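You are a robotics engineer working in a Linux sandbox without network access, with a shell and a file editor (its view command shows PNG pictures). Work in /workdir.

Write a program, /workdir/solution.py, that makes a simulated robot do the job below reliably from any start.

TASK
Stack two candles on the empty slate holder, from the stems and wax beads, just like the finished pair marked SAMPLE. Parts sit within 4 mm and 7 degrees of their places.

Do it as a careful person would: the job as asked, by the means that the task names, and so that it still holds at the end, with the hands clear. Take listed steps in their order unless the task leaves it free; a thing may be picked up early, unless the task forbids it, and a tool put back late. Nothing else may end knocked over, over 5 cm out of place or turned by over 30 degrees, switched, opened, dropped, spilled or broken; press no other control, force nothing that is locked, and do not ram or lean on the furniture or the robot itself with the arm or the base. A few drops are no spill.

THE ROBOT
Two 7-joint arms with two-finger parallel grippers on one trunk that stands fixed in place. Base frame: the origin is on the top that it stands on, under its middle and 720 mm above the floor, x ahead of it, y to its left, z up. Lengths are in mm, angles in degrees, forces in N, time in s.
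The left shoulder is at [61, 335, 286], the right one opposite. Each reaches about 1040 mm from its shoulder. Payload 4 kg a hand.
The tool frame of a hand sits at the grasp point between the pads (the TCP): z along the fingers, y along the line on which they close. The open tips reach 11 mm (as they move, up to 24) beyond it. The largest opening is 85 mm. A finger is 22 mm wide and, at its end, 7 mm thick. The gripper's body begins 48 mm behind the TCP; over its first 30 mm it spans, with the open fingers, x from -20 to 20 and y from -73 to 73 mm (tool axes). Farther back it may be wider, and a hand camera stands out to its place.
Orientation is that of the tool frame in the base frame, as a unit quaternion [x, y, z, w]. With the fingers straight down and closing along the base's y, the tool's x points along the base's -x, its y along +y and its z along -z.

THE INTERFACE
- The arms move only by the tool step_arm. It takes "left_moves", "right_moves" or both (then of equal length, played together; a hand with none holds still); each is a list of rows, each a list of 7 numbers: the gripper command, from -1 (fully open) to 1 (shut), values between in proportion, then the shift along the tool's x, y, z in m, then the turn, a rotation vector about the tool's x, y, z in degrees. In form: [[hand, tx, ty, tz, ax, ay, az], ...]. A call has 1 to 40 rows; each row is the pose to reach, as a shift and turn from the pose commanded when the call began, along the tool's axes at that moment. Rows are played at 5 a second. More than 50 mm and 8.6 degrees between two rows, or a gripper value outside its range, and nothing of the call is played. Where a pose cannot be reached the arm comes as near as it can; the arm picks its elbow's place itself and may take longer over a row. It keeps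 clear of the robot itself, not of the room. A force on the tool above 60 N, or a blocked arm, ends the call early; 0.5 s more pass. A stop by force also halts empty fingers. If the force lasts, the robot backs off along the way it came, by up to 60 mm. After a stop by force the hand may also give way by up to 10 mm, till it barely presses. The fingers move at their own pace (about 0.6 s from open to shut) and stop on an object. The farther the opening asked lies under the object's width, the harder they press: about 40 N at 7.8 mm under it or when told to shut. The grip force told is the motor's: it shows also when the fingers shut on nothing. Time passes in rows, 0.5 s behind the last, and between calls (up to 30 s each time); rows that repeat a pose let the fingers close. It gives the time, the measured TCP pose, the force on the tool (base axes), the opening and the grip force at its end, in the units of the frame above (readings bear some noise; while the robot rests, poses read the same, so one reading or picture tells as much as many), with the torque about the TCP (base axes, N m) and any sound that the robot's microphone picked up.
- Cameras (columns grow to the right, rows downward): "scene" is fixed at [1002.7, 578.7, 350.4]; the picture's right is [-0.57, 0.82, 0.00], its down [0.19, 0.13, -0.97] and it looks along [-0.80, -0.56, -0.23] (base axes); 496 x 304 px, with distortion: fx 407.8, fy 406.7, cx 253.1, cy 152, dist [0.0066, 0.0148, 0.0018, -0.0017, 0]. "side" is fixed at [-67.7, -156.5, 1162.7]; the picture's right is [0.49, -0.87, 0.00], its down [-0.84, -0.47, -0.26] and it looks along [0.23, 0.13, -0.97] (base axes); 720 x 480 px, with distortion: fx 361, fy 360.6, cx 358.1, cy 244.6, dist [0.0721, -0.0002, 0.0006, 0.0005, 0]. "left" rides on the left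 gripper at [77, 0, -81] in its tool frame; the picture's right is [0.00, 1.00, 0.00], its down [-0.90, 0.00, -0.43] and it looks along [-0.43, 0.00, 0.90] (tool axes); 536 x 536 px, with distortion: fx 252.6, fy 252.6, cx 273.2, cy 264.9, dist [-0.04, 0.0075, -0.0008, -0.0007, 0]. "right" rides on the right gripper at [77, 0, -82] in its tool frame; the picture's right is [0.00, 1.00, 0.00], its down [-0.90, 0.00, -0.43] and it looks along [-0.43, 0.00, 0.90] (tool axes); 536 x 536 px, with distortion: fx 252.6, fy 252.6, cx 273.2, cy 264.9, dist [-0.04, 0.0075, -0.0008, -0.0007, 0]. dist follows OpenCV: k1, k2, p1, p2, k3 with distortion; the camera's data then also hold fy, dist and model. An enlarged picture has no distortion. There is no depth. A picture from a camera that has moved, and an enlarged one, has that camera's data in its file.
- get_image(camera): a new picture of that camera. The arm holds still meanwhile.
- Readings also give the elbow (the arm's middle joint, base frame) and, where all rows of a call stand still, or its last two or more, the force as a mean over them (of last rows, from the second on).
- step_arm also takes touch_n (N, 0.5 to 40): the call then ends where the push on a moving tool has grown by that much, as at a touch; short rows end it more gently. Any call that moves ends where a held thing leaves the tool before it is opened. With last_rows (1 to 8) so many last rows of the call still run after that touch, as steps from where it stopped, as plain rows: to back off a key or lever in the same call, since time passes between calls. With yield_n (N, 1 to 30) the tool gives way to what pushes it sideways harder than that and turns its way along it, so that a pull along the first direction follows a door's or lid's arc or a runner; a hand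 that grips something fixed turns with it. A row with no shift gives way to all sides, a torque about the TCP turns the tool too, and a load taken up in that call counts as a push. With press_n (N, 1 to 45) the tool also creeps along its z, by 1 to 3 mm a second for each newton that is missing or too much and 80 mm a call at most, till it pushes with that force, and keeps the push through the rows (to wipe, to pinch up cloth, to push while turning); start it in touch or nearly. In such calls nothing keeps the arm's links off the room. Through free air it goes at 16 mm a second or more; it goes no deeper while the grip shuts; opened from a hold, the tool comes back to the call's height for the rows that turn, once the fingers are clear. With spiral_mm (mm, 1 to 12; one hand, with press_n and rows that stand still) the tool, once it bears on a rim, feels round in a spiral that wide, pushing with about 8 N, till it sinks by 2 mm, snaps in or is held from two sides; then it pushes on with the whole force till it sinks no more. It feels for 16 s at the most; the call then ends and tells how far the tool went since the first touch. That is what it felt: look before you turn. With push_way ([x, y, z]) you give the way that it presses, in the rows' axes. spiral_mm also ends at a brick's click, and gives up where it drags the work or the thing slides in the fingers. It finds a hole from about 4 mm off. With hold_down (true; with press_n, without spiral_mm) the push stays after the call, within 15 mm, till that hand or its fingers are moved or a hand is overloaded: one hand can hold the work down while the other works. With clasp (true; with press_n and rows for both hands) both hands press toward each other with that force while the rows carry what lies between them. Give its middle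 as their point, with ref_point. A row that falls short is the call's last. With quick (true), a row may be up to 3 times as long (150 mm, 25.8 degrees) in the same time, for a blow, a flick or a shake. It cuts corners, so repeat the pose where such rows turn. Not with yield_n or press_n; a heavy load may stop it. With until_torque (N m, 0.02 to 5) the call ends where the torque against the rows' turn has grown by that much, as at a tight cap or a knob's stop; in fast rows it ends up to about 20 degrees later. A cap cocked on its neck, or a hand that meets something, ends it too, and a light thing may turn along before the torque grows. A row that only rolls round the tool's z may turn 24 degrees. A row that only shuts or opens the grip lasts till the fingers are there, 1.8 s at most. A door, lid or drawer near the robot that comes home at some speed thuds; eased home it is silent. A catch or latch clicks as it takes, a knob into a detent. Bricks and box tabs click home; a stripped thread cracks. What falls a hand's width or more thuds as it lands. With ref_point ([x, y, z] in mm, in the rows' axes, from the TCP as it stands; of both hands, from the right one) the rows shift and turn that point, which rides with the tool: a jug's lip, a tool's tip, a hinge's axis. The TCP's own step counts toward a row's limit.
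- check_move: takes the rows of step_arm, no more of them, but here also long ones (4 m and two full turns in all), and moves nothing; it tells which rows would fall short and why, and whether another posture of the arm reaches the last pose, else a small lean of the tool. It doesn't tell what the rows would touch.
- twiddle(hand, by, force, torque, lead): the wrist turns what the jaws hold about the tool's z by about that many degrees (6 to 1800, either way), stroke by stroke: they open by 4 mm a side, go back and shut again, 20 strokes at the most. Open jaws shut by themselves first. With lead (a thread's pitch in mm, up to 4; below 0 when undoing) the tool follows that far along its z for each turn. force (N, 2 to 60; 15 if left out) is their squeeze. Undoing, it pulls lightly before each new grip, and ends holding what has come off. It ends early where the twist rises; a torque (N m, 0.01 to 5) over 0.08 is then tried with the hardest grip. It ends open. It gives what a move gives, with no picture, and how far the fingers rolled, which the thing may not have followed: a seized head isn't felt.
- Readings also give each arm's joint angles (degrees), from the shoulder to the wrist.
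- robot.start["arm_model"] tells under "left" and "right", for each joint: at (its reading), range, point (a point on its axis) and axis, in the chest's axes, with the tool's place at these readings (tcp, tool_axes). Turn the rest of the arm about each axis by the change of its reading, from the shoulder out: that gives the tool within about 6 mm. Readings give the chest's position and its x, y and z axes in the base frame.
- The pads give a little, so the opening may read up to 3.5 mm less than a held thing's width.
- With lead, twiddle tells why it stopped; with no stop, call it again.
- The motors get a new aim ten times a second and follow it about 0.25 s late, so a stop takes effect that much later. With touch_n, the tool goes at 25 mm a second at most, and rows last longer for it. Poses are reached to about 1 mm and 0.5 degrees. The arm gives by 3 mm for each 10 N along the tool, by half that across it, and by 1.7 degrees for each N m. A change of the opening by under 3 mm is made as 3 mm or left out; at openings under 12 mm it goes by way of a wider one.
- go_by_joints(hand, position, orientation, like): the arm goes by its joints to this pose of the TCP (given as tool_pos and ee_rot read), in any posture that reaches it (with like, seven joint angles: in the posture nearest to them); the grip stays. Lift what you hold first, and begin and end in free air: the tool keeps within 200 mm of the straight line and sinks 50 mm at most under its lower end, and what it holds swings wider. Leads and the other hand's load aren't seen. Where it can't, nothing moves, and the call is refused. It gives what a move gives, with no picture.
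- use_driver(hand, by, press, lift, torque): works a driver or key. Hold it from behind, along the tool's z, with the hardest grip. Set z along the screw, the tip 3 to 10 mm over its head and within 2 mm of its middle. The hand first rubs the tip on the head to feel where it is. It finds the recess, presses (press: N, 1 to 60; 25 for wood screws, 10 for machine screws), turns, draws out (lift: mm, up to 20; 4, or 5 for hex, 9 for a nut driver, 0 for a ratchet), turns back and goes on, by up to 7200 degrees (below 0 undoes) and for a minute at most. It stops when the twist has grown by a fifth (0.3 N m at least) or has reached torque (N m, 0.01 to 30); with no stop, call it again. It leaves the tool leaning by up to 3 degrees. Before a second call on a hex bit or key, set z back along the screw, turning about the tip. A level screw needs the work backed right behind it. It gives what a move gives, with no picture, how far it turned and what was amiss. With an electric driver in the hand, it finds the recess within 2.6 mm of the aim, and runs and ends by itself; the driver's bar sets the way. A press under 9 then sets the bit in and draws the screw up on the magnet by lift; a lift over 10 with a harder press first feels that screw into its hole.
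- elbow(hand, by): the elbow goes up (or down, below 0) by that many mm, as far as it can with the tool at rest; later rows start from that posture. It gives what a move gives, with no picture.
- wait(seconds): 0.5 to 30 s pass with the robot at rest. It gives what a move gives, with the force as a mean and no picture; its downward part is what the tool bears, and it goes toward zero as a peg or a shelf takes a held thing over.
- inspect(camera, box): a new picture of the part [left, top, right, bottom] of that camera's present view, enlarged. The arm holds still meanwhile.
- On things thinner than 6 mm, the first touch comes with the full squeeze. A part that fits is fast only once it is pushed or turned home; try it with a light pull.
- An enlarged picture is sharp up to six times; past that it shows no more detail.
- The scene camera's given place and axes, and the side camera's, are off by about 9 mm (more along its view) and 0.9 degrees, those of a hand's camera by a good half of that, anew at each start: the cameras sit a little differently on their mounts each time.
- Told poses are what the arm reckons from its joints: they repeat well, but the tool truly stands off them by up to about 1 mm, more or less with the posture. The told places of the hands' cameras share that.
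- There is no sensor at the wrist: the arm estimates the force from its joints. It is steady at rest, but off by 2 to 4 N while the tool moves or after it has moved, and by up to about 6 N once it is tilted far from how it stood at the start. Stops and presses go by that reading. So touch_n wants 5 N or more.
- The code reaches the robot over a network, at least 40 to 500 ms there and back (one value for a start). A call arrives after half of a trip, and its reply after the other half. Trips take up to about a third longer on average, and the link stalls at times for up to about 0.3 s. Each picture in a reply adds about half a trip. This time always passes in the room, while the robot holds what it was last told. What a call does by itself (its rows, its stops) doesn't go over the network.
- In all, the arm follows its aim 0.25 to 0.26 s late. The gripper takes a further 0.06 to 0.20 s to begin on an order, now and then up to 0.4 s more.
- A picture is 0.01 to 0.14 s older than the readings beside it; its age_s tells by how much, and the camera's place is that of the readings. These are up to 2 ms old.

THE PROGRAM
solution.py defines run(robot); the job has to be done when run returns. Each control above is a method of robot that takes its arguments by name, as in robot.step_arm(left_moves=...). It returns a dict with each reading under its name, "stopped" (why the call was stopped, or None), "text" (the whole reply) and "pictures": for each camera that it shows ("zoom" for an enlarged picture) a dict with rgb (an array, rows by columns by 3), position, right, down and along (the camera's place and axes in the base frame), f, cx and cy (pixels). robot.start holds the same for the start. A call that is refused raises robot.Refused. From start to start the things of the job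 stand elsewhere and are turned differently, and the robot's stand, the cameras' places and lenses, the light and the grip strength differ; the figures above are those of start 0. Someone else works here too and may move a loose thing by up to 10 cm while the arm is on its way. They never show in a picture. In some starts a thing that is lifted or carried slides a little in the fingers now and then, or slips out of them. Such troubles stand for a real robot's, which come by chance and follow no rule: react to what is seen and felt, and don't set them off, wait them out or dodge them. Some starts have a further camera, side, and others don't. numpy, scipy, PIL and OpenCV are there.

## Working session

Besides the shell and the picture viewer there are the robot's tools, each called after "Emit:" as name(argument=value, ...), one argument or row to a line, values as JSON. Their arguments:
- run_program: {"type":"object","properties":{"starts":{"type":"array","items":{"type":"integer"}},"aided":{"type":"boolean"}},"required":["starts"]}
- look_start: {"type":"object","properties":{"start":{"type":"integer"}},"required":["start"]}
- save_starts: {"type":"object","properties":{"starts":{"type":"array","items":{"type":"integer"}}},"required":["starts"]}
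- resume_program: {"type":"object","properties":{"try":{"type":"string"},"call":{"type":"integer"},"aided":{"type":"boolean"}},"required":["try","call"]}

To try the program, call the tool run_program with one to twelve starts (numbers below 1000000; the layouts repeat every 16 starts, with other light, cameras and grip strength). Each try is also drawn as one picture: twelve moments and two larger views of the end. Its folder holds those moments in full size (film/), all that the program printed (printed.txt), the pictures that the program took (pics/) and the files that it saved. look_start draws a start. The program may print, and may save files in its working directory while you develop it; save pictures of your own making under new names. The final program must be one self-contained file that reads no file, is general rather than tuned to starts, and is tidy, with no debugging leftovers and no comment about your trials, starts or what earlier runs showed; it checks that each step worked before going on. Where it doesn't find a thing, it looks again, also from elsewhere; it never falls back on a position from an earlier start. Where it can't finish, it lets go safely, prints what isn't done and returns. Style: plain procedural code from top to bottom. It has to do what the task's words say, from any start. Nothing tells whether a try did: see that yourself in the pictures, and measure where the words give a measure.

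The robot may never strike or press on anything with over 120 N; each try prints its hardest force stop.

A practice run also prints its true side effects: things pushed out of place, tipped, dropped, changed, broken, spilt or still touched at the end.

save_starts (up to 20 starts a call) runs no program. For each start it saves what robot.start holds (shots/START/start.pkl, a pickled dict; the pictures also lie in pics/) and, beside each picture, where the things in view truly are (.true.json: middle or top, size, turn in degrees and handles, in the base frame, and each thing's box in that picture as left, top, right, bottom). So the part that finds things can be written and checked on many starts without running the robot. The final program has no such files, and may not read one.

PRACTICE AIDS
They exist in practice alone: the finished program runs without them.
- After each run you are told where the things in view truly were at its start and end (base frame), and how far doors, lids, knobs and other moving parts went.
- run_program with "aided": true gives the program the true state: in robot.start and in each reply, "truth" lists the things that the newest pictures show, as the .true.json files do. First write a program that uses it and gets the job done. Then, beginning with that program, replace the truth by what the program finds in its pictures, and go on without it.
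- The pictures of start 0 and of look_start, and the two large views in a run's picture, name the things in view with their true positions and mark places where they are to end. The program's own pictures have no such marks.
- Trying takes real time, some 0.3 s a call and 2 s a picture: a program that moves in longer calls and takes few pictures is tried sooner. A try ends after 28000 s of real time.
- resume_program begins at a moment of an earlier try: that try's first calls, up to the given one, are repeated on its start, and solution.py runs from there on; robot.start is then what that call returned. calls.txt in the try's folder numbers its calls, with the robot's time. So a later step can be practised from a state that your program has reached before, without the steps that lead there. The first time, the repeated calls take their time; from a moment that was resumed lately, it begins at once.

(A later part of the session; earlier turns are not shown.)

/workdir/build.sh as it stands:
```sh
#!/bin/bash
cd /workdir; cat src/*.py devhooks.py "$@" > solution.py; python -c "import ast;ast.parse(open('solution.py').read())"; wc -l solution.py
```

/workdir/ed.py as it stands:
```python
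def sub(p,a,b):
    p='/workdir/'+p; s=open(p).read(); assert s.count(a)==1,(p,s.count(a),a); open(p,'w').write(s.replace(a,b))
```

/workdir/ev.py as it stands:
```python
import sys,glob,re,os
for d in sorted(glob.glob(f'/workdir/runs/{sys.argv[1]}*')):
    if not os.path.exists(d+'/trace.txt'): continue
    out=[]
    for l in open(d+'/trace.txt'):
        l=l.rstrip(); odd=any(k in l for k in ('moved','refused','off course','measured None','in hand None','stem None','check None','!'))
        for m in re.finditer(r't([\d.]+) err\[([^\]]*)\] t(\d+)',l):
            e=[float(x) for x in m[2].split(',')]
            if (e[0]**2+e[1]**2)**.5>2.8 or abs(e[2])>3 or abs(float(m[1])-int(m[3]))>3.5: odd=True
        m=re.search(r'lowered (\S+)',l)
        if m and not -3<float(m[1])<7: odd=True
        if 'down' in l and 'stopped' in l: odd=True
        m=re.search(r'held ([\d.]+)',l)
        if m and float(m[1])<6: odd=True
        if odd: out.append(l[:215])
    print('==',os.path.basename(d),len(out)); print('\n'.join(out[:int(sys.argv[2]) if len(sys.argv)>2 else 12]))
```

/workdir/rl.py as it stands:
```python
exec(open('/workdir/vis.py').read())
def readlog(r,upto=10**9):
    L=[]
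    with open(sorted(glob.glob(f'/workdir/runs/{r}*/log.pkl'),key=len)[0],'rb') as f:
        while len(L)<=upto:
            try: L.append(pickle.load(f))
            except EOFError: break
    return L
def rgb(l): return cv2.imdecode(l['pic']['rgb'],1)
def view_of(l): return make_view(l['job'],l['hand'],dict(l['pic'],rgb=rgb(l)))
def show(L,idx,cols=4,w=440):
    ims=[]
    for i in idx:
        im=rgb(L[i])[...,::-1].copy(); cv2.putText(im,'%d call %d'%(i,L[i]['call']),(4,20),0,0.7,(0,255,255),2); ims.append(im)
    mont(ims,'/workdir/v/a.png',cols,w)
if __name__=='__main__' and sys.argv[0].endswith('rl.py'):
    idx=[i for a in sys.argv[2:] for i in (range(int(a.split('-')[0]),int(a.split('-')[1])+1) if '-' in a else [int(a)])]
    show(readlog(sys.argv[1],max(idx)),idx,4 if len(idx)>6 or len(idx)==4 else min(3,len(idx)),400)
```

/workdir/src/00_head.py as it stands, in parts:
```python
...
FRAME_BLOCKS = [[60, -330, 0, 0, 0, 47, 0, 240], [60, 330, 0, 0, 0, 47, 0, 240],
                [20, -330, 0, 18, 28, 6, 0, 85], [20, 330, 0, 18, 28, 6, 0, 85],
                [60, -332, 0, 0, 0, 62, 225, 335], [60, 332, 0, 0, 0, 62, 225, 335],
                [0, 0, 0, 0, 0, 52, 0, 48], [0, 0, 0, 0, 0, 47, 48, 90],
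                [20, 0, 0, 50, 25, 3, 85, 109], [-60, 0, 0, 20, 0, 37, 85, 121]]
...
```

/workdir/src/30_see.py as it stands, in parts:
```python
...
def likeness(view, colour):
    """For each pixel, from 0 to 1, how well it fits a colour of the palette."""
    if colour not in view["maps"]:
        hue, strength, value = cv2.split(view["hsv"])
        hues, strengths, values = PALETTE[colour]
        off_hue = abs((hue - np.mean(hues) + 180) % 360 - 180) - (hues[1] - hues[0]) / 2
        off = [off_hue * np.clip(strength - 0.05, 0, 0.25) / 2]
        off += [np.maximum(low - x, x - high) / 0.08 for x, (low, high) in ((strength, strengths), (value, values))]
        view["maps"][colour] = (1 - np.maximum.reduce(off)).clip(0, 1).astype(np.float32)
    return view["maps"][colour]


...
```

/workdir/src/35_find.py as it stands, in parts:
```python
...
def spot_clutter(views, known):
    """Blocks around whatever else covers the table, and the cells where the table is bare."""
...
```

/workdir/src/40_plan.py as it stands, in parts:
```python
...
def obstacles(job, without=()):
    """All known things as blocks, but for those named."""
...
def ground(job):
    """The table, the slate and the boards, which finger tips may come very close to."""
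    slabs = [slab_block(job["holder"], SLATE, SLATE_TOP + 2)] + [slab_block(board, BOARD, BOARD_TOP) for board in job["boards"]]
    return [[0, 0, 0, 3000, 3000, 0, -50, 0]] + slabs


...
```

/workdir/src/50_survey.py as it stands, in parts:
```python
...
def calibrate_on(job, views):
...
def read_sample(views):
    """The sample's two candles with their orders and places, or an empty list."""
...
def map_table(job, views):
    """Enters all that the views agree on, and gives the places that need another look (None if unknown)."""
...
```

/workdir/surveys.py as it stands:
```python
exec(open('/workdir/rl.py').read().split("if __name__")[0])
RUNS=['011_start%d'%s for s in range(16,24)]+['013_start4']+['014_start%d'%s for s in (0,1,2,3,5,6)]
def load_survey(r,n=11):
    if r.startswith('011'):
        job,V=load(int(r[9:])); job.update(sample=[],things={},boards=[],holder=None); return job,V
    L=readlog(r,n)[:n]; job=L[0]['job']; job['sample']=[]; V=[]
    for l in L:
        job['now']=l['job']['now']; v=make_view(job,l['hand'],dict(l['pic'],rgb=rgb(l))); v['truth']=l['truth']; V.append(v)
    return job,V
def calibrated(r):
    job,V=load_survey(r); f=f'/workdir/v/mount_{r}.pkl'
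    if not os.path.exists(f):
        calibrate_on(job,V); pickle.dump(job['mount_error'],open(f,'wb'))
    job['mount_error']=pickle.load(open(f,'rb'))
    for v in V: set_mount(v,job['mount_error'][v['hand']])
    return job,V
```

```bash
cd /workdir && for s in 5 12 14 25; do echo == $s; grep -v "down\|measured\|check <" runs/039_start$s/trace.txt | cut -c1-130; done
```

```text
== 5
[47|13|162]    weak 10.0 0.5
[49|13|166]    weak 10.0 1.5
[52|13|172]    held 10.0 force 2.9 asked 9.2
[56|15|178]    in hand <[81.6, -143.9, 128.2] t0.1 err[0.6, 1.1, -0.8] t0 1.00/0.70/0.97/1.00> socket [65.7, -158.6, 34.0] True dr
[60|17|186]    pushed [0.4, -0.0, 1.0] <[65.6, -157.5, 88.2] t0.3 err[0.6, 1.5, -0.8] t0 1.00/0.68/0.86/1.00>
[60|17|186]    force 2.7
[60|17|186]    lowered -0.8 None
[72|20|213]    held 9.6 force 2.6 asked 9.2
[77|22|223]    in hand <[159.3, -56.4, 126.0] t0.5 err[0.3, 1.6, -3.0] t1 1.00/0.86/0.92/1.00> socket [142.0, -71.3, 34.0] True dr
[77|22|223] forced miss [[70.4, 88.3, 0.0], [-5.9, 0.9, 0.0]]
[81|24|232]    pushed [-1.1, -0.9, 17.8] <[140.9, -71.2, 105.9] t3.7 err[0.9, 0.8, -1.1] t4 1.00/0.88/0.89/1.00>
[81|24|232]    force 4.0
[81|24|232]    lowered 16.8 None
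[84|26|236]    in hand <[157.5, -57.8, 143.4] t2.4 err[0.5, 0.2, -0.6] t2 1.00/0.77/0.94/1.00> socket [142.4, -71.3, 34.0] True dr
[88|28|244]    pushed [0.0, 0.0, 0.0] <[142.5, -71.1, 86.9] t0.2 err[0.5, 0.9, -2.1] t0 1.00/0.77/0.94/1.00>
[88|28|244]    force 2.4
[88|28|244]    lowered -2.1 None
== 12
[49|13|178]    held 10.1 force 2.2 asked 9.2
[53|15|184]    in hand <[4.3, -183.1, 129.1] t0.3 err[0.3, 0.9, 0.1] t0 1.00/0.87/0.87/1.00> socket [1.3, -203.6, 34.0] True drop 
[57|17|192]    pushed [0.1, 0.7, 0.4] <[0.3, -202.7, 88.2] t0.3 err[0.3, 1.3, -0.8] t0 1.00/0.82/0.87/1.00>
[57|17|192]    force 2.4
[57|17|192]    lowered -0.9 None
[70|20|218]    held 10.1 force 2.2 asked 9.2
[73|22|223]    in hand <[90.3, -99.5, 128.6] t1.2 err[1.3, 0.5, -1.4] t1 1.00/0.87/0.95/1.00> socket [72.3, -112.5, 34.0] True dro
[73|22|223] forced miss [[76.1, 89.3, 0.0], [5.4, -2.6, 0.0]]
[77|24|231]    pushed [0.8, 0.7, 14.5] <[76.0, -112.8, 106.6] t1.3 err[1.0, 1.2, -0.4] t1 1.00/0.89/0.95/1.00>
[77|24|231]    force 2.1
[77|24|231]    lowered 17.6 stopped in row 17 (right hand): the force on the tool changed by as much as was asked; the commanded p
[80|26|235]    in hand <[91.3, -98.6, 143.5] t1.3 err[1.3, 1.4, -1.5] t1 1.00/0.84/0.95/1.00> socket [72.5, -112.1, 34.0] True dro
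[84|28|244]    pushed [0.1, -0.1, 1.4] <[73.2, -111.5, 88.0] t0.3 err[1.2, 1.5, -1.0] t0 1.00/0.82/0.92/1.00>
[84|28|244]    force 2.0
[84|28|244]    lowered -1.0 None
== 14
[49|13|182]    held 10.1 force 2.6 asked 9.2
[54|15|190]    in hand <[-15.9, -193.2, 128.7] t0.1 err[-0.9, 0.8, 0.7] t0 1.00/0.83/0.97/1.00> socket [-15.8, -213.3, 34.0] True 
[58|17|198]    pushed [0.1, 1.2, 0.6] <[-16.4, -211.8, 88.1] t0.7 err[-0.4, 1.2, -0.9] t0 1.00/0.86/0.97/1.00>
[58|17|198]    force 3.4
[58|17|198]    lowered -0.9 None
[70|20|224]    held 10.1 force 2.5 asked 9.2
[73|22|230]    in hand <[88.6, -122.2, 129.5] t1.2 err[-0.4, 0.8, 0.5] t1 1.00/0.86/0.97/1.00> socket [72.7, -138.1, 34.0] True dr
[73|22|230] forced miss [[92.0, 70.8, 0.0], [3.8, -4.6, 0.0]]
[77|24|236]    pushed [0.3, 0.8, 2.8] <[76.5, -142.0, 107.1] t0.9 err[0.5, 1.0, -0.9] t1 1.00/0.90/0.97/1.00>
[77|24|236]    force 2.4
[77|24|236]    lowered 18.1 stopped in row 10 (right hand): the force on the tool changed by as much as was asked; the commanded p
[80|26|241]    in hand <[87.5, -121.8, 132.8] t0.9 err[0.5, 1.2, -0.2] t1 1.00/0.88/0.97/1.00> socket [72.4, -137.7, 34.0] True dr
[84|28|249]    pushed [0.4, 0.2, -0.3] <[73.0, -137.3, 87.4] t0.3 err[0.0, 0.7, -1.6] t0 1.00/0.92/0.92/1.00>
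[84|28|249]    force 2.2
[84|28|249]    lowered -1.6 None
== 25
[55|13|190]    weak 9.9 0.3
[58|13|196]    held 9.9 force 2.8 asked 9.2
[64|15|221]    in hand <[208.5, -146.6, 129.7] t0.2 err[1.5, -0.6, 0.7] t0 1.00/0.90/1.00/1.00> socket [189.5, -137.9, 34.0] True 
[68|17|230]    pushed [0.9, 0.4, 1.0] <[191.0, -138.0, 88.9] t0.4 err[2.0, -0.0, -0.1] t1 1.00/0.79/0.97/1.00>
[68|17|230]    force 2.7
[68|17|230]    lowered -0.1 None
[79|20|252]    weak 9.6 0.4
[81|20|256]    weak 9.6 1.1
[83|20|259]    weak 9.6 1.6
[85|20|263]    weak 9.6 0.5
[87|20|267]    weak 9.6 0.4
[90|20|274]    held 9.6 force 2.2 asked 9.0
[93|22|277]    in hand <[165.9, -33.2, 129.1] t0.8 err[1.9, -0.2, 0.1] t1 1.00/0.88/0.92/1.00> socket [144.2, -30.9, 34.0] True dr
[93|22|277] forced miss [[-50.3, 103.5, 0.0], [-5.0, -3.3, 0.0]]
[97|24|286]    pushed [-2.1, -0.0, 17.9] <[142.5, -32.9, 105.1] t2.6 err[1.5, 0.1, -1.9] t2 1.00/0.77/0.83/1.00>
[97|24|286]    force 3.5
[97|24|286]    lowered 16.1 None
[100|26|291]    in hand <[163.3, -30.7, 146.8] t2.1 err[1.3, 0.3, -1.2] t2 1.00/0.87/0.97/1.00> socket [144.2, -31.0, 34.0] True d
[104|28|300]    pushed [0.3, 0.1, 0.8] <[145.7, -31.9, 88.5] t0.8 err[1.7, 0.1, -0.5] t1 1.00/0.71/0.83/1.00>
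[104|28|300]    force 2.6
[104|28|300]    lowered -0.5 None
```

```bash
cd /workdir && ./build.sh && cp solution.py good_v4.py
```

```text
1831 solution.py
```

Emit:
run_program(
  starts=[30,31,32,33,34,35,36,37,38,39,40,41],
)

```text
start 30: the simulator could not run this start; take another

start 31: the program ran to its end; ended at 943 s after 359 calls; force stops 0; side effects: none; picture: runs/040_start31/film.png
truly, at the start (base frame, mm): slate holder middle [127.0, -95.0, 17.0], turned 47.0 degrees; wax stem middle [-180.0, -304.0, 79.0], turned 135.0 degrees; wax stem middle [308.0, 215.0, 79.0], turned 136.0 degrees; blue wax bead middle [397.0, 55.0, 8.0], turned 77.0 degrees; pink wax bead middle [-86.0, -483.0, 14.0], turned 2.0 degrees; yellow wax bead middle [-91.0, -150.0, 13.0], turned -35.0 degrees; green wax bead middle [193.0, 134.0, 17.0], turned -118.0 degrees; red wax bead middle [-152.0, -421.0, 13.0], turned 49.0 degrees; purple wax bead middle [10.0, -219.0, 16.0], turned 135.0 degrees; orange wax bead middle [103.0, 37.0, 11.0], turned 134.0 degrees; white wax bead middle [254.0, 39.0, 14.0], turned 136.0 degrees; teal wax bead middle [-191.0, -201.0, 14.0], turned -157.0 degrees; brown wax bead middle [291.0, 95.0, 19.0], turned 42.0 degrees; right bead board middle [281.0, 127.0, 15.0], turned 46.0 degrees
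truly, at the end (base frame, mm): slate holder middle [127.0, -95.0, 17.0], turned 47.0 degrees; wax stem middle [88.0, -139.0, 89.0], turned 94.0 degrees; wax stem middle [166.0, -53.0, 89.0], turned -77.0 degrees; blue wax bead middle [88.0, -138.0, 42.0], turned 125.0 degrees; pink wax bead middle [88.0, -139.0, 64.0], turned -133.0 degrees; yellow wax bead middle [88.0, -139.0, 88.0], turned -25.0 degrees; green wax bead middle [88.0, -139.0, 109.0], turned -79.0 degrees; red wax bead middle [87.0, -139.0, 133.0], turned -51.0 degrees; purple wax bead middle [166.0, -53.0, 44.0], turned 113.0 degrees; orange wax bead middle [166.0, -54.0, 65.0], turned 133.0 degrees; white wax bead middle [166.0, -53.0, 84.0], turned 143.0 degrees; teal wax bead middle [165.0, -53.0, 106.0], turned 152.0 degrees; brown wax bead middle [165.0, -54.0, 133.0], turned 55.0 degrees
The sample shows, from the bottom up: [['blue', 'pink', 'yellow', 'green', 'red'], ['purple', 'orange', 'white', 'teal', 'brown']]
Both candles are stacked.

start 32: the program ran to its end; ended at 812 s after 296 calls; force stops 0; side effects: none; picture: runs/040_start32/film.png
truly, at the start (base frame, mm): slate holder middle [121.0, -109.0, 17.0], turned -163.0 degrees; wax stem middle [-180.0, -304.0, 79.0], turned 135.0 degrees; wax stem middle [304.0, 180.0, 79.0], turned 135.0 degrees; blue wax bead middle [430.0, 199.0, 8.0], turned -72.0 degrees; pink wax bead middle [-165.0, -430.0, 14.0], turned -139.0 degrees; yellow wax bead middle [-89.0, -167.0, 16.0], turned -162.0 degrees; green wax bead middle [118.0, 114.0, 11.0], turned 31.0 degrees; purple wax bead middle [-139.0, -334.0, 16.0], turned 138.0 degrees; orange wax bead middle [211.0, 218.0, 11.0], turned -169.0 degrees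; white wax bead middle [239.0, 109.0, 14.0], turned 54.0 degrees; teal wax bead middle [-243.0, -296.0, 14.0], turned 50.0 degrees; brown wax bead middle [318.0, 30.0, 19.0], turned -109.0 degrees; right bead board middle [276.0, 92.0, 15.0], turned 45.0 degrees
truly, at the end (base frame, mm): slate holder middle [121.0, -109.0, 17.0], turned -163.0 degrees; wax stem middle [66.0, -127.0, 89.0], turned 114.0 degrees; wax stem middle [177.0, -93.0, 89.0], turned -83.0 degrees; blue wax bead middle [66.0, -126.0, 42.0], turned -132.0 degrees; pink wax bead middle [67.0, -127.0, 64.0], turned -4.0 degrees; yellow wax bead middle [66.0, -128.0, 88.0], turned -154.0 degrees; green wax bead middle [66.0, -127.0, 109.0], turned 82.0 degrees; red wax bead middle [66.0, -128.0, 133.0], turned -84.0 degrees; purple wax bead middle [178.0, -93.0, 44.0], turned 132.0 degrees; orange wax bead middle [178.0, -92.0, 65.0], turned 108.0 degrees; white wax bead middle [178.0, -93.0, 84.0], turned 10.0 degrees; teal wax bead middle [178.0, -92.0, 106.0], turned 56.0 degrees; brown wax bead middle [178.0, -93.0, 133.0], turned -131.0 degrees
The sample shows, from the bottom up: [['blue', 'pink', 'yellow', 'green', 'red'], ['purple', 'orange', 'white', 'teal', 'brown']]
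Both candles are stacked.

start 33: the program ran to its end; ended at 805 s after 305 calls; force stops 0; side effects: none; picture: runs/040_start33/film.png
truly, at the start (base frame, mm): slate holder middle [117.0, -155.0, 17.0], turned -11.0 degrees; wax stem middle [-180.0, -304.0, 79.0], turned 135.0 degrees; wax stem middle [304.0, 180.0, 79.0], turned 135.0 degrees; blue wax bead middle [441.0, 171.0, 8.0], turned -65.0 degrees; pink wax bead middle [-91.0, -475.0, 14.0], turned 125.0 degrees; yellow wax bead middle [-94.0, -170.0, 16.0], turned -98.0 degrees; green wax bead middle [118.0, 31.0, 11.0], turned 98.0 degrees; red wax bead middle [-156.0, -355.0, 19.0], turned -132.0 degrees; purple wax bead middle [-18.0, -238.0, 16.0], turned -51.0 degrees; orange wax bead middle [223.0, 218.0, 11.0], turned -96.0 degrees; white wax bead middle [252.0, -49.0, 13.0], turned -175.0 degrees; teal wax bead middle [-140.0, -226.0, 20.0], turned 16.0 degrees; brown wax bead middle [305.0, 62.0, 19.0], turned 135.0 degrees; right bead board middle [276.0, 92.0, 15.0], turned 45.0 degrees
truly, at the end (base frame, mm): slate holder middle [117.0, -155.0, 17.0], turned -11.0 degrees; wax stem middle [59.0, -143.0, 89.0], turned 89.0 degrees; wax stem middle [173.0, -166.0, 89.0], turned -93.0 degrees; blue wax bead middle [60.0, -144.0, 42.0], turned 56.0 degrees; pink wax bead middle [59.0, -143.0, 64.0], turned -139.0 degrees; yellow wax bead middle [59.0, -144.0, 88.0], turned -114.0 degrees; green wax bead middle [59.0, -144.0, 109.0], turned 120.0 degrees; red wax bead middle [59.0, -142.0, 133.0], turned -34.0 degrees; purple wax bead middle [173.0, -166.0, 44.0], turned -90.0 degrees; orange wax bead middle [174.0, -166.0, 65.0], turned -53.0 degrees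; white wax bead middle [174.0, -167.0, 84.0], turned 177.0 degrees; teal wax bead middle [174.0, -167.0, 106.0], turned 8.0 degrees; brown wax bead middle [173.0, -166.0, 133.0], turned 150.0 degrees
The sample shows, from the bottom up: [['purple', 'orange', 'white', 'teal', 'brown'], ['blue', 'pink', 'yellow', 'green', 'red']]
Both candles are stacked.

start 34: the program did not end by itself; ended at 128 s after 39 calls; force stops 0; side effects: none; picture: runs/040_start34/film.png
truly, at the start (base frame, mm): slate holder middle [131.0, -136.0, 17.0], turned 18.0 degrees; wax stem middle [-180.0, -304.0, 79.0], turned 135.0 degrees; wax stem middle [304.0, 180.0, 79.0], turned 135.0 degrees; blue wax bead middle [399.0, 216.0, 8.0], turned 28.0 degrees; pink wax bead middle [-177.0, -421.0, 14.0], turned -31.0 degrees; yellow wax bead middle [-67.0, -161.0, 16.0], turned -172.0 degrees; green wax bead middle [194.0, 117.0, 17.0], turned -50.0 degrees; red wax bead middle [-55.0, -367.0, 16.0], turned -71.0 degrees; purple wax bead middle [-12.0, -264.0, 16.0], turned -50.0 degrees; orange wax bead middle [217.0, 182.0, 11.0], turned 100.0 degrees; white wax bead middle [241.0, 26.0, 14.0], turned 132.0 degrees; teal wax bead middle [-248.0, -225.0, 14.0], turned -162.0 degrees; brown wax bead middle [339.0, 29.0, 17.0], turned -171.0 degrees; right bead board middle [276.0, 92.0, 15.0], turned 45.0 degrees
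truly, at the end (base frame, mm): slate holder middle [131.0, -136.0, 17.0], turned 18.0 degrees; wax stem middle [-180.0, -304.0, 79.0], turned 135.0 degrees; wax stem middle [304.0, 180.0, 79.0], turned 135.0 degrees; blue wax bead middle [399.0, 216.0, 8.0], turned 28.0 degrees; pink wax bead middle [-177.0, -421.0, 14.0], turned -31.0 degrees; yellow wax bead middle [-67.0, -161.0, 16.0], turned -172.0 degrees; green wax bead middle [194.0, 117.0, 17.0], turned -50.0 degrees; red wax bead middle [-55.0, -367.0, 16.0], turned -71.0 degrees; purple wax bead middle [-12.0, -264.0, 16.0], turned -50.0 degrees; orange wax bead middle [217.0, 182.0, 11.0], turned 100.0 degrees; white wax bead middle [241.0, 26.0, 14.0], turned 132.0 degrees; teal wax bead middle [-248.0, -225.0, 14.0], turned -162.0 degrees; brown wax bead middle [339.0, 29.0, 17.0], turned -171.0 degrees; left bead board middle [-92.0, -276.0, 15.0], turned 45.0 degrees; sticky-footed wick middle [-354.0, -425.0, 37.0], turned 135.0 degrees; sticky-footed wick middle [-387.0, -457.0, 37.0], turned 135.0 degrees

start 35: the program did not end by itself; ended at 129 s after 39 calls; force stops 0; side effects: none; picture: runs/040_start35/film.png
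truly, at the start (base frame, mm): slate holder middle [91.0, -90.0, 17.0], turned 61.0 degrees; wax stem middle [-180.0, -304.0, 79.0], turned 135.0 degrees; wax stem middle [304.0, 180.0, 79.0], turned 135.0 degrees; blue wax bead middle [457.0, 105.0, 8.0], turned 9.0 degrees; pink wax bead middle [-45.0, -360.0, 16.0], turned 140.0 degrees; yellow wax bead middle [-69.0, -161.0, 16.0], turned -43.0 degrees; green wax bead middle [170.0, 174.0, 11.0], turned -145.0 degrees; red wax bead middle [-134.0, -471.0, 13.0], turned -25.0 degrees; purple wax bead middle [12.0, -230.0, 16.0], turned 98.0 degrees; orange wax bead middle [214.0, 130.0, 17.0], turned 167.0 degrees; white wax bead middle [287.0, -20.0, 12.0], turned -15.0 degrees; teal wax bead middle [-163.0, -182.0, 14.0], turned 100.0 degrees; brown wax bead middle [255.0, 71.0, 19.0], turned -141.0 degrees; right bead board middle [276.0, 92.0, 15.0], turned 45.0 degrees
truly, at the end (base frame, mm): slate holder middle [91.0, -90.0, 17.0], turned 61.0 degrees; wax stem middle [-180.0, -304.0, 79.0], turned 135.0 degrees; wax stem middle [304.0, 180.0, 79.0], turned 135.0 degrees; blue wax bead middle [457.0, 105.0, 8.0], turned 9.0 degrees; pink wax bead middle [-45.0, -360.0, 16.0], turned 140.0 degrees; yellow wax bead middle [-69.0, -161.0, 16.0], turned -43.0 degrees; green wax bead middle [170.0, 174.0, 11.0], turned -145.0 degrees; red wax bead middle [-134.0, -471.0, 13.0], turned -25.0 degrees; purple wax bead middle [12.0, -230.0, 16.0], turned 98.0 degrees; orange wax bead middle [214.0, 130.0, 17.0], turned 167.0 degrees; white wax bead middle [287.0, -20.0, 12.0], turned -15.0 degrees; teal wax bead middle [-163.0, -182.0, 14.0], turned 100.0 degrees; brown wax bead middle [255.0, 71.0, 19.0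], turned -141.0 degrees; left bead board middle [-92.0, -276.0, 15.0], turned 45.0 degrees; sticky-footed wick middle [-354.0, -425.0, 37.0], turned 135.0 degrees; sticky-footed wick middle [-387.0, -457.0, 37.0], turned 135.0 degrees

start 36: the simulator could not run this start; take another

start 37: the simulator could not run this start; take another

start 38: the program ran to its end; ended at 878 s after 338 calls; force stops 0; side effects: none; picture: runs/040_start38/film.png
truly, at the start (base frame, mm): slate holder middle [132.0, -136.0, 17.0], turned 36.0 degrees; wax stem middle [-180.0, -304.0, 79.0], turned 135.0 degrees; wax stem middle [295.0, 166.0, 79.0], turned 136.0 degrees; blue wax bead middle [417.0, 199.0, 8.0], turned 177.0 degrees; pink wax bead middle [-127.0, -478.0, 14.0], turned 97.0 degrees; yellow wax bead middle [-69.0, -214.0, 16.0], turned -83.0 degrees; green wax bead middle [146.0, 54.0, 17.0], turned 20.0 degrees; red wax bead middle [-102.0, -418.0, 16.0], turned -133.0 degrees; purple wax bead middle [-4.0, -247.0, 16.0], turned 135.0 degrees; orange wax bead middle [187.0, 160.0, 11.0], turned -75.0 degrees; white wax bead middle [258.0, -43.0, 14.0], turned 66.0 degrees; teal wax bead middle [-273.0, -316.0, 14.0], turned 113.0 degrees; brown wax bead middle [287.0, 79.0, 19.0], turned -87.0 degrees; right bead board middle [269.0, 78.0, 15.0], turned 46.0 degrees
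truly, at the end (base frame, mm): slate holder middle [132.0, -136.0, 17.0], turned 36.0 degrees; wax stem middle [180.0, -102.0, 89.0], turned 67.0 degrees; wax stem middle [85.0, -171.0, 89.0], turned 141.0 degrees; blue wax bead middle [86.0, -171.0, 42.0], turned -40.0 degrees; pink wax bead middle [86.0, -171.0, 64.0], turned 8.0 degrees; yellow wax bead middle [85.0, -172.0, 88.0], turned -99.0 degrees; green wax bead middle [86.0, -171.0, 109.0], turned 74.0 degrees; red wax bead middle [85.0, -171.0, 133.0], turned 123.0 degrees; purple wax bead middle [180.0, -102.0, 44.0], turned 105.0 degrees; orange wax bead middle [180.0, -102.0, 65.0], turned -136.0 degrees; white wax bead middle [180.0, -102.0, 84.0], turned 88.0 degrees; teal wax bead middle [180.0, -102.0, 106.0], turned 145.0 degrees; brown wax bead middle [180.0, -103.0, 133.0], turned -132.0 degrees
The sample shows, from the bottom up: [['blue', 'pink', 'yellow', 'green', 'red'], ['purple', 'orange', 'white', 'teal', 'brown']]
Both candles are stacked.

start 39: the simulator could not run this start; take another

start 40: the program ran to its end; ended at 1081 s after 405 calls; force stops 0; side effects: none; picture: runs/040_start40/film.png
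truly, at the start (base frame, mm): slate holder middle [190.0, -47.0, 17.0], turned -145.0 degrees; wax stem middle [-109.0, -233.0, 79.0], turned 135.0 degrees; wax stem middle [375.0, 250.0, 79.0], turned 135.0 degrees; blue wax bead middle [543.0, 205.0, 8.0], turned -134.0 degrees; pink wax bead middle [-5.0, -207.0, 20.0], turned -130.0 degrees; yellow wax bead middle [-133.0, -279.0, 13.0], turned -122.0 degrees; green wax bead middle [192.0, 90.0, 11.0], turned -127.0 degrees; red wax bead middle [-103.0, -361.0, 13.0], turned 70.0 degrees; purple wax bead middle [73.0, -193.0, 16.0], turned -93.0 degrees; orange wax bead middle [204.0, 214.0, 11.0], turned 57.0 degrees; white wax bead middle [382.0, 140.0, 14.0], turned 179.0 degrees; teal wax bead middle [-81.0, -201.0, 20.0], turned -152.0 degrees; brown wax bead middle [414.0, 273.0, 17.0], turned -53.0 degrees; right bead board middle [346.0, 163.0, 15.0], turned 45.0 degrees
truly, at the end (base frame, mm): slate holder middle [190.0, -47.0, 17.0], turned -145.0 degrees; wax stem middle [237.0, -14.0, 89.0], turned 70.0 degrees; wax stem middle [142.0, -81.0, 89.0], turned 109.0 degrees; blue wax bead middle [143.0, -81.0, 42.0], turned -38.0 degrees; pink wax bead middle [142.0, -80.0, 64.0], turned 119.0 degrees; yellow wax bead middle [142.0, -81.0, 88.0], turned 146.0 degrees; green wax bead middle [142.0, -81.0, 109.0], turned -114.0 degrees; red wax bead middle [142.0, -80.0, 133.0], turned -35.0 degrees; purple wax bead middle [237.0, -14.0, 44.0], turned 170.0 degrees; orange wax bead middle [237.0, -14.0, 65.0], turned 86.0 degrees; white wax bead middle [237.0, -14.0, 84.0], turned 172.0 degrees; teal wax bead middle [236.0, -14.0, 106.0], turned 59.0 degrees; brown wax bead middle [238.0, -15.0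, 133.0], turned -159.0 degrees
The sample shows, from the bottom up: [['blue', 'pink', 'yellow', 'green', 'red'], ['purple', 'orange', 'white', 'teal', 'brown']]
Both candles are stacked.

start 41: the simulator could not run this start; take another
```

```bash
cd /workdir; ls runs | grep 040; for s in 34 35; do echo == $s; ls -la runs/040_start$s; cat runs/040_start$s/printed.txt | tail; tail -4 runs/040_start$s/calls.txt | cut -c1-200; done; free -m; nproc; python ev.py 040; sed -n 36,44p runs/040_start33/calls.txt | cut -c1-120
```

```text
040_start30
040_start31
040_start32
040_start33
040_start34
040_start35
040_start36
040_start37
040_start38
040_start39
040_start40
040_start41
== 34
total 5584
drwxr-xr-x  4 agent agent    4096 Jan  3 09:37 .
drwxr-xr-x 88 agent agent    4096 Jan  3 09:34 ..
-rw-r--r--  1 agent agent     862 Jan  1  1970 calls.txt
drwxr-xr-x  2 agent agent    4096 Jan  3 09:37 film
-rw-r--r--  1 agent agent 1312189 Jan  1  1970 film.png
-rw-r--r--  1 agent agent 4277504 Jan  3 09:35 log.pkl
drwxr-xr-x  2 agent agent    4096 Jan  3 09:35 pics
-rw-r--r--  1 agent agent       0 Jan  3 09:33 printed.txt
-rw-r--r--  1 agent agent   98574 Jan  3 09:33 solution.py
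36 118.4 s go_by_joints
37 122.9 s go_by_joints
38 127.3 s go_by_joints
39 127.5 s get_image
== 35
total 5988
drwxr-xr-x  4 agent agent    4096 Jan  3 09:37 .
drwxr-xr-x 88 agent agent    4096 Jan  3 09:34 ..
-rw-r--r--  1 agent agent     864 Jan  1  1970 calls.txt
drwxr-xr-x  2 agent agent    4096 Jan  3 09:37 film
-rw-r--r--  1 agent agent 1293703 Jan  1  1970 film.png
-rw-r--r--  1 agent agent 4712656 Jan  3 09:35 log.pkl
drwxr-xr-x  2 agent agent    4096 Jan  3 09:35 pics
-rw-r--r--  1 agent agent       0 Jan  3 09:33 printed.txt
-rw-r--r--  1 agent agent   98574 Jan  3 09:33 solution.py
36 120.8 s go_by_joints
37 125.1 s go_by_joints
38 129.3 s go_by_joints
39 129.3 s get_image
               total        used        free      shared  buff/cache   available
Mem:            3984         369        3338          13         498        3615
Swap:              0           0           0
2
== 040_start31 2
[218|52|595] ! lost purple [-50.8, -161.6, 275.5] stopped (left hand): the held thing left the tool; the commanded pose is now the measured one
[246|61|667] ! examined <[-7.5, -110.0, 15.0] t0.0 > <[-8.2, -108.8, 10.3] t1.1 1.00/0.91/0.89/1.00>
== 040_start32 1
[116|32|340] refused it found no way there; nothing moved [94.0, 47.0, -46.0, 67.0, 28.0, 67.0, -121.0]
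== 040_start33 1
[228|57|629] refused it found no way there; nothing moved [97.0, 55.0, -39.0, 65.0, 37.0, 89.0, -119.0]
== 040_start38 1
[243|52|647] refused it found no way there; nothing moved [93.0, -3.0, -18.0, 133.0, -2.0, 68.0, 13.0]
== 040_start40 4
[166|39|488] pink has moved
[186|44|535]    check None
[228|52|647] green right 32 room 1.00 measured None
[247|59|694] ! examined <[192.5, 90.0, 15.0] t0.0 > <[190.5, 90.9, 11.0] t0.0 1.00/0.98/0.89/1.00>
36 121.8 s go_by_joints
37 125.7 s go_by_joints
38 129.4 s go_by_joints
39 133.0 s go_by_joints
40 133.2 s get_image
41 134.8 s step_arm
42 137.3 s go_by_joints
43 141.8 s go_by_joints
44 146.2 s go_by_joints
```

```bash
cd /workdir && cat > t23.py <<'EOF'
exec(open('/workdir/surveys.py').read())
import resource
def m(t): print(t, resource.getrusage(resource.RUSAGE_SELF).ru_maxrss//1024,'MB', '%.1fs'%time.process_time())
m('import')
job,V=load_survey(sys.argv[1]); m('load %d'%len(V))
calibrate_on(job,V); m('calib'); print(job['mount_error'])
job['sample']=read_sample(V); m('sample'); print(job['sample'])
print(map_table(job,V)); m('map')
c=spot_clutter(V, FRAME_BLOCKS + obstacles(job) + ground(job)[1:]); m('clutter')
EOF
python t23.py 040_start34; python - <<'EOF'
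from ed import sub
sub('src/30_see.py','''        view["maps"][colour] = (1 - np.maximum.reduce(off)).clip(0, 1).astype(np.float32)
    return view["maps"][colour]
''','''        view["maps"][colour] = (255.5 - 255 * np.maximum.reduce(off).clip(0, 1)).astype(np.uint8)
    return view["maps"][colour] * np.float32(1 / 255)
''')
EOF
python t23.py 040_start34; grep -n "def gap_to_blocks" -A16 src/10_kin.py
```

```text
import 97 MB 0.6s
load 11 222 MB 1.1s
calib 392 MB 17.7s
{'left': array([ 5.94,  3.75,  2.53, -0.22, -0.03, -0.17]), 'right': array([ -2.57,   1.24, -15.29,   0.39,   0.51,  -0.15])}
sample 474 MB 26.5s
[{'worth': np.float64(4.9184141673949195), 'weakest': np.float64(0.9292603135108948), 'order': ['purple', 'orange', 'white', 'teal', 'brown'], 'place': array([-47.11, 162.62])}, {'worth': np.float64(4.7380431361254844), 'weakest': np.float64(0.7049984633922577), 'order': ['blue', 'pink', 'yellow', 'green', 'red'], 'place': array([-159.11,  131.33])}]
[]
map 527 MB 28.8s
clutter 534 MB 29.1s
import 98 MB 0.5s
load 11 223 MB 1.0s
calib 293 MB 18.0s
{'left': array([ 5.94,  3.75,  2.53, -0.22, -0.03, -0.17]), 'right': array([ -2.57,   1.24, -15.29,   0.39,   0.51,  -0.15])}
sample 294 MB 27.6s
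[{'worth': np.float64(4.918422524463136), 'weakest': np.float64(0.9292426109313965), 'order': ['purple', 'orange', 'white', 'teal', 'brown'], 'place': array([-47.11, 162.62])}, {'worth': np.float64(4.738103014181555), 'weakest': np.float64(0.7050418853759766), 'order': ['blue', 'pink', 'yellow', 'green', 'red'], 'place': array([-159.11,  131.33])}]
[]
map 328 MB 30.1s
clutter 328 MB 30.4s
149:def gap_to_blocks(balls, blocks):
150-    """Least gap to upright blocks [x, y, heading, half length, half width, rounding, bottom, top]."""
151-    gap = np.full(balls.shape[:-1], 999.0)
152-    for x, y, heading, long, wide, rounding, bottom, top in blocks:
153-        c, s = np.cos(np.radians(heading)), np.sin(np.radians(heading))
154-        dx, dy = balls[..., 0] - x, balls[..., 1] - y
155-        flat = np.hypot(np.maximum(abs(c * dx + s * dy) - long, 0), np.maximum(abs(c * dy - s * dx) - wide, 0)) - rounding
156-        high = np.maximum(bottom - balls[..., 2], balls[..., 2] - top)
157-        gap = np.minimum(gap, np.hypot(np.maximum(flat, 0), np.maximum(high, 0)) + np.minimum(np.maximum(flat, high), 0))
158-    return (gap - balls[..., 3]).min(-1)
159-
160-
161-def gap_to_rod(balls, a, b, radius):
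162-    a, b = np.asarray(a, float)[..., None, :], np.asarray(b, float)[..., None, :]
163-    k = np.clip(((balls[..., :3] - a) * (b - a)).sum(-1) / ((b - a) ** 2).sum(-1), 0, 1)
164-    return (norm(balls[..., :3] - a - (b - a) * k[..., None]) - balls[..., 3] - radius).min(-1)
165-
```

```bash
cd /workdir && ./build.sh && cp solution.py good_v4.py; du -sh runs; df -h /workdir | tail -1
```

```text
1831 solution.py
2.1G	runs
/dev/vda        252G  3.6G   78G   5% /
```

Emit:
run_program(
  starts=[34,35,36,37,39,41],
)

```text
start 34: the program ran to its end; ended at 753 s after 296 calls; force stops 0; side effects: none; picture: runs/041_start34/film.png
truly, at the start (base frame, mm): slate holder middle [131.0, -136.0, 17.0], turned 18.0 degrees; wax stem middle [-180.0, -304.0, 79.0], turned 135.0 degrees; wax stem middle [304.0, 180.0, 79.0], turned 135.0 degrees; blue wax bead middle [399.0, 216.0, 8.0], turned 28.0 degrees; pink wax bead middle [-177.0, -421.0, 14.0], turned -31.0 degrees; yellow wax bead middle [-67.0, -161.0, 16.0], turned -172.0 degrees; green wax bead middle [194.0, 117.0, 17.0], turned -50.0 degrees; red wax bead middle [-55.0, -367.0, 16.0], turned -71.0 degrees; purple wax bead middle [-12.0, -264.0, 16.0], turned -50.0 degrees; orange wax bead middle [217.0, 182.0, 11.0], turned 100.0 degrees; white wax bead middle [241.0, 26.0, 14.0], turned 132.0 degrees; teal wax bead middle [-248.0, -225.0, 14.0], turned -162.0 degrees; brown wax bead middle [339.0, 29.0, 17.0], turned -171.0 degrees; right bead board middle [276.0, 92.0, 15.0], turned 45.0 degrees
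truly, at the end (base frame, mm): slate holder middle [131.0, -136.0, 17.0], turned 18.0 degrees; wax stem middle [186.0, -119.0, 89.0], turned 73.0 degrees; wax stem middle [76.0, -155.0, 89.0], turned 138.0 degrees; blue wax bead middle [76.0, -155.0, 42.0], turned -25.0 degrees; pink wax bead middle [76.0, -155.0, 64.0], turned -84.0 degrees; yellow wax bead middle [76.0, -156.0, 88.0], turned -151.0 degrees; green wax bead middle [75.0, -156.0, 109.0], turned 15.0 degrees; red wax bead middle [76.0, -155.0, 133.0], turned -168.0 degrees; purple wax bead middle [186.0, -120.0, 44.0], turned -73.0 degrees; orange wax bead middle [186.0, -120.0, 65.0], turned 26.0 degrees; white wax bead middle [185.0, -120.0, 84.0], turned 126.0 degrees; teal wax bead middle [187.0, -119.0, 106.0], turned -176.0 degrees; brown wax bead middle [187.0, -119.0, 133.0], turned 167.0 degrees
The sample shows, from the bottom up: [['blue', 'pink', 'yellow', 'green', 'red'], ['purple', 'orange', 'white', 'teal', 'brown']]
Both candles are stacked.

start 35: the program ran to its end; ended at 832 s after 332 calls; force stops 0; side effects: none; picture: runs/041_start35/film.png
truly, at the start (base frame, mm): slate holder middle [91.0, -90.0, 17.0], turned 61.0 degrees; wax stem middle [-180.0, -304.0, 79.0], turned 135.0 degrees; wax stem middle [304.0, 180.0, 79.0], turned 135.0 degrees; blue wax bead middle [457.0, 105.0, 8.0], turned 9.0 degrees; pink wax bead middle [-45.0, -360.0, 16.0], turned 140.0 degrees; yellow wax bead middle [-69.0, -161.0, 16.0], turned -43.0 degrees; green wax bead middle [170.0, 174.0, 11.0], turned -145.0 degrees; red wax bead middle [-134.0, -471.0, 13.0], turned -25.0 degrees; purple wax bead middle [12.0, -230.0, 16.0], turned 98.0 degrees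; orange wax bead middle [214.0, 130.0, 17.0], turned 167.0 degrees; white wax bead middle [287.0, -20.0, 12.0], turned -15.0 degrees; teal wax bead middle [-163.0, -182.0, 14.0], turned 100.0 degrees; brown wax bead middle [255.0, 71.0, 19.0], turned -141.0 degrees; right bead board middle [276.0, 92.0, 15.0], turned 45.0 degrees
truly, at the end (base frame, mm): slate holder middle [91.0, -90.0, 17.0], turned 61.0 degrees; wax stem middle [120.0, -40.0, 89.0], turned 88.0 degrees; wax stem middle [63.0, -141.0, 89.0], turned -67.0 degrees; blue wax bead middle [63.0, -141.0, 42.0], turned -36.0 degrees; pink wax bead middle [62.0, -141.0, 64.0], turned -45.0 degrees; yellow wax bead middle [63.0, -141.0, 88.0], turned -50.0 degrees; green wax bead middle [63.0, -142.0, 109.0], turned -59.0 degrees; red wax bead middle [63.0, -141.0, 133.0], turned -123.0 degrees; purple wax bead middle [119.0, -40.0, 44.0], turned -32.0 degrees; orange wax bead middle [121.0, -40.0, 65.0], turned 174.0 degrees; white wax bead middle [120.0, -40.0, 84.0], turned 16.0 degrees; teal wax bead middle [120.0, -41.0, 106.0], turned 47.0 degrees; brown wax bead middle [120.0, -41.0, 133.0], turned -152.0 degrees
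The sample shows, from the bottom up: [['blue', 'pink', 'yellow', 'green', 'red'], ['purple', 'orange', 'white', 'teal', 'brown']]
Both candles are stacked.

start 36: the program ran to its end; ended at 798 s after 319 calls; force stops 0; side effects: none; picture: runs/041_start36/film.png
truly, at the start (base frame, mm): slate holder middle [184.0, -42.0, 17.0], turned 46.0 degrees; wax stem middle [-109.0, -233.0, 79.0], turned 135.0 degrees; wax stem middle [368.0, 248.0, 79.0], turned 133.0 degrees; blue wax bead middle [476.0, 237.0, 8.0], turned 23.0 degrees; pink wax bead middle [-13.0, -229.0, 20.0], turned 179.0 degrees; yellow wax bead middle [33.0, -97.0, 16.0], turned 141.0 degrees; green wax bead middle [278.0, 279.0, 11.0], turned 68.0 degrees; red wax bead middle [-72.0, -318.0, 19.0], turned 118.0 degrees; purple wax bead middle [94.0, -211.0, 14.0], turned 130.0 degrees; orange wax bead middle [210.0, 147.0, 17.0], turned -100.0 degrees; white wax bead middle [319.0, 31.0, 13.0], turned -65.0 degrees; teal wax bead middle [-190.0, -205.0, 14.0], turned -34.0 degrees; brown wax bead middle [406.0, 289.0, 15.0], turned -32.0 degrees; right bead board middle [337.0, 161.0, 15.0], turned 43.0 degrees
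truly, at the end (base frame, mm): slate holder middle [184.0, -42.0, 17.0], turned 46.0 degrees; wax stem middle [144.0, -84.0, 89.0], turned 39.0 degrees; wax stem middle [224.0, 0.0, 89.0], turned 104.0 degrees; blue wax bead middle [144.0, -84.0, 42.0], turned -23.0 degrees; pink wax bead middle [144.0, -85.0, 64.0], turned 126.0 degrees; yellow wax bead middle [144.0, -85.0, 88.0], turned 148.0 degrees; green wax bead middle [145.0, -84.0, 109.0], turned 92.0 degrees; red wax bead middle [-72.0, -318.0, 19.0], turned 118.0 degrees; purple wax bead middle [224.0, -1.0, 44.0], turned 94.0 degrees; orange wax bead middle [225.0, -1.0, 65.0], turned -71.0 degrees; white wax bead middle [224.0, 0.0, 84.0], turned -102.0 degrees; teal wax bead middle [224.0, 1.0, 106.0], turned -80.0 degrees; brown wax bead middle [406.0, 289.0, 15.0], turned -32.0 degrees
The sample shows, from the bottom up: [['blue', 'pink', 'yellow', 'green', 'red'], ['purple', 'orange', 'white', 'teal', 'brown']]
Not done, these parts are not seated: red, brown

start 37: the program ran to its end; ended at 735 s after 320 calls; force stops 0; side effects: none; picture: runs/041_start37/film.png
truly, at the start (base frame, mm): slate holder middle [104.0, -115.0, 17.0], turned 49.0 degrees; wax stem middle [-180.0, -304.0, 79.0], turned 135.0 degrees; wax stem middle [307.0, 177.0, 79.0], turned 140.0 degrees; blue wax bead middle [355.0, 159.0, 14.0], turned -37.0 degrees; yellow wax bead middle [-75.0, -221.0, 16.0], turned -175.0 degrees; green wax bead middle [112.0, 97.0, 11.0], turned 108.0 degrees; red wax bead middle [-158.0, -373.0, 19.0], turned -35.0 degrees; purple wax bead middle [-56.0, -136.0, 14.0], turned 37.0 degrees; orange wax bead middle [154.0, 148.0, 11.0], turned 161.0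 degrees; white wax bead middle [247.0, -26.0, 14.0], turned 110.0 degrees; teal wax bead middle [-223.0, -197.0, 14.0], turned 27.0 degrees; brown wax bead middle [302.0, 38.0, 19.0], turned -41.0 degrees; right bead board middle [287.0, 87.0, 15.0], turned 50.0 degrees
truly, at the end (base frame, mm): slate holder middle [104.0, -115.0, 17.0], turned 49.0 degrees; wax stem middle [65.0, -159.0, 89.0], turned 95.0 degrees; wax stem middle [142.0, -72.0, 89.0], turned -66.0 degrees; blue wax bead middle [65.0, -158.0, 42.0], turned -45.0 degrees; pink wax bead middle [65.0, -159.0, 64.0], turned -145.0 degrees; yellow wax bead middle [66.0, -159.0, 88.0], turned 65.0 degrees; green wax bead middle [66.0, -159.0, 109.0], turned 168.0 degrees; red wax bead middle [65.0, -159.0, 133.0], turned -117.0 degrees; purple wax bead middle [142.0, -71.0, 44.0], turned -149.0 degrees; orange wax bead middle [142.0, -72.0, 65.0], turned 179.0 degrees; white wax bead middle [142.0, -72.0, 84.0], turned 102.0 degrees; teal wax bead middle [142.0, -71.0, 106.0], turned -26.0 degrees; brown wax bead middle [142.0, -72.0, 133.0], turned -49.0 degrees
The sample shows, from the bottom up: [['blue', 'pink', 'yellow', 'green', 'red'], ['purple', 'orange', 'white', 'teal', 'brown']]
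Both candles are stacked.

start 39: the program ran to its end; ended at 810 s after 309 calls; force stops 0; side effects: none; picture: runs/041_start39/film.png
truly, at the start (base frame, mm): slate holder middle [129.0, -143.0, 17.0], turned 46.0 degrees; wax stem middle [-180.0, -304.0, 79.0], turned 135.0 degrees; wax stem middle [293.0, 170.0, 79.0], turned 134.0 degrees; blue wax bead middle [382.0, 224.0, 8.0], turned 59.0 degrees; pink wax bead middle [-83.0, -341.0, 20.0], turned 75.0 degrees; yellow wax bead middle [-67.0, -158.0, 16.0], turned -52.0 degrees; green wax bead middle [138.0, 79.0, 15.0], turned 111.0 degrees; red wax bead middle [-199.0, -411.0, 13.0], turned -135.0 degrees; purple wax bead middle [-4.0, -247.0, 16.0], turned 135.0 degrees; orange wax bead middle [178.0, 125.0, 14.0], turned -119.0 degrees; white wax bead middle [236.0, -23.0, 14.0], turned 160.0 degrees; teal wax bead middle [-226.0, -206.0, 14.0], turned 56.0 degrees; brown wax bead middle [324.0, 52.0, 19.0], turned -89.0 degrees; right bead board middle [263.0, 83.0, 15.0], turned 44.0 degrees
truly, at the end (base frame, mm): slate holder middle [129.0, -143.0, 17.0], turned 46.0 degrees; wax stem middle [169.0, -102.0, 89.0], turned 77.0 degrees; wax stem middle [89.0, -185.0, 89.0], turned 142.0 degrees; blue wax bead middle [90.0, -185.0, 42.0], turned -3.0 degrees; pink wax bead middle [90.0, -185.0, 64.0], turned 23.0 degrees; yellow wax bead middle [90.0, -185.0, 88.0], turned -75.0 degrees; green wax bead middle [89.0, -186.0, 109.0], turned 120.0 degrees; red wax bead middle [89.0, -186.0, 133.0], turned 119.0 degrees; purple wax bead middle [170.0, -102.0, 44.0], turned 90.0 degrees; orange wax bead middle [169.0, -102.0, 65.0], turned -61.0 degrees; white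 wax bead middle [169.0, -102.0, 84.0], turned 166.0 degrees; teal wax bead middle [168.0, -102.0, 106.0], turned 25.0 degrees; brown wax bead middle [169.0, -101.0, 133.0], turned -91.0 degrees
The sample shows, from the bottom up: [['blue', 'pink', 'yellow', 'green', 'red'], ['purple', 'orange', 'white', 'teal', 'brown']]
Both candles are stacked.

start 41: the program ran to its end; ended at 934 s after 366 calls; force stops 0; side effects: none; picture: runs/041_start41/film.png
truly, at the start (base frame, mm): slate holder middle [166.0, -84.0, 17.0], turned -67.0 degrees; wax stem middle [-109.0, -233.0, 79.0], turned 135.0 degrees; wax stem middle [344.0, 209.0, 79.0], turned 144.0 degrees; blue wax bead middle [415.0, 191.0, 14.0], turned -71.0 degrees; pink wax bead middle [-68.0, -375.0, 14.0], turned 90.0 degrees; yellow wax bead middle [-25.0, -109.0, 16.0], turned -147.0 degrees; green wax bead middle [249.0, 238.0, 11.0], turned 7.0 degrees; red wax bead middle [-9.0, -234.0, 19.0], turned 112.0 degrees; purple wax bead middle [66.0, -177.0, 16.0], turned 135.0 degrees; orange wax bead middle [181.0, 174.0, 11.0], turned 165.0 degrees; white wax bead middle [328.0, 43.0, 14.0], turned -126.0 degrees; teal wax bead middle [-176.0, -199.0, 14.0], turned 112.0 degrees; brown wax bead middle [271.0, 90.0, 19.0], turned -105.0 degrees; right bead board middle [329.0, 118.0, 15.0], turned 54.0 degrees
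truly, at the end (base frame, mm): slate holder middle [166.0, -84.0, 17.0], turned -67.0 degrees; wax stem middle [188.0, -137.0, 89.0], turned 86.0 degrees; wax stem middle [143.0, -31.0, 89.0], turned 129.0 degrees; blue wax bead middle [189.0, -138.0, 42.0], turned -79.0 degrees; pink wax bead middle [189.0, -137.0, 64.0], turned 145.0 degrees; yellow wax bead middle [189.0, -138.0, 88.0], turned 38.0 degrees; green wax bead middle [188.0, -138.0, 109.0], turned 82.0 degrees; red wax bead middle [189.0, -138.0, 133.0], turned 53.0 degrees; purple wax bead middle [143.0, -31.0, 44.0], turned 82.0 degrees; orange wax bead middle [143.0, -31.0, 65.0], turned -138.0 degrees; white wax bead middle [143.0, -31.0, 84.0], turned -111.0 degrees; teal wax bead middle [143.0, -31.0, 106.0], turned 60.0 degrees; brown wax bead middle [143.0, -31.0, 133.0], turned -82.0 degrees
The sample shows, from the bottom up: [['blue', 'pink', 'yellow', 'green', 'red'], ['purple', 'orange', 'white', 'teal', 'brown']]
Both candles are stacked.
```

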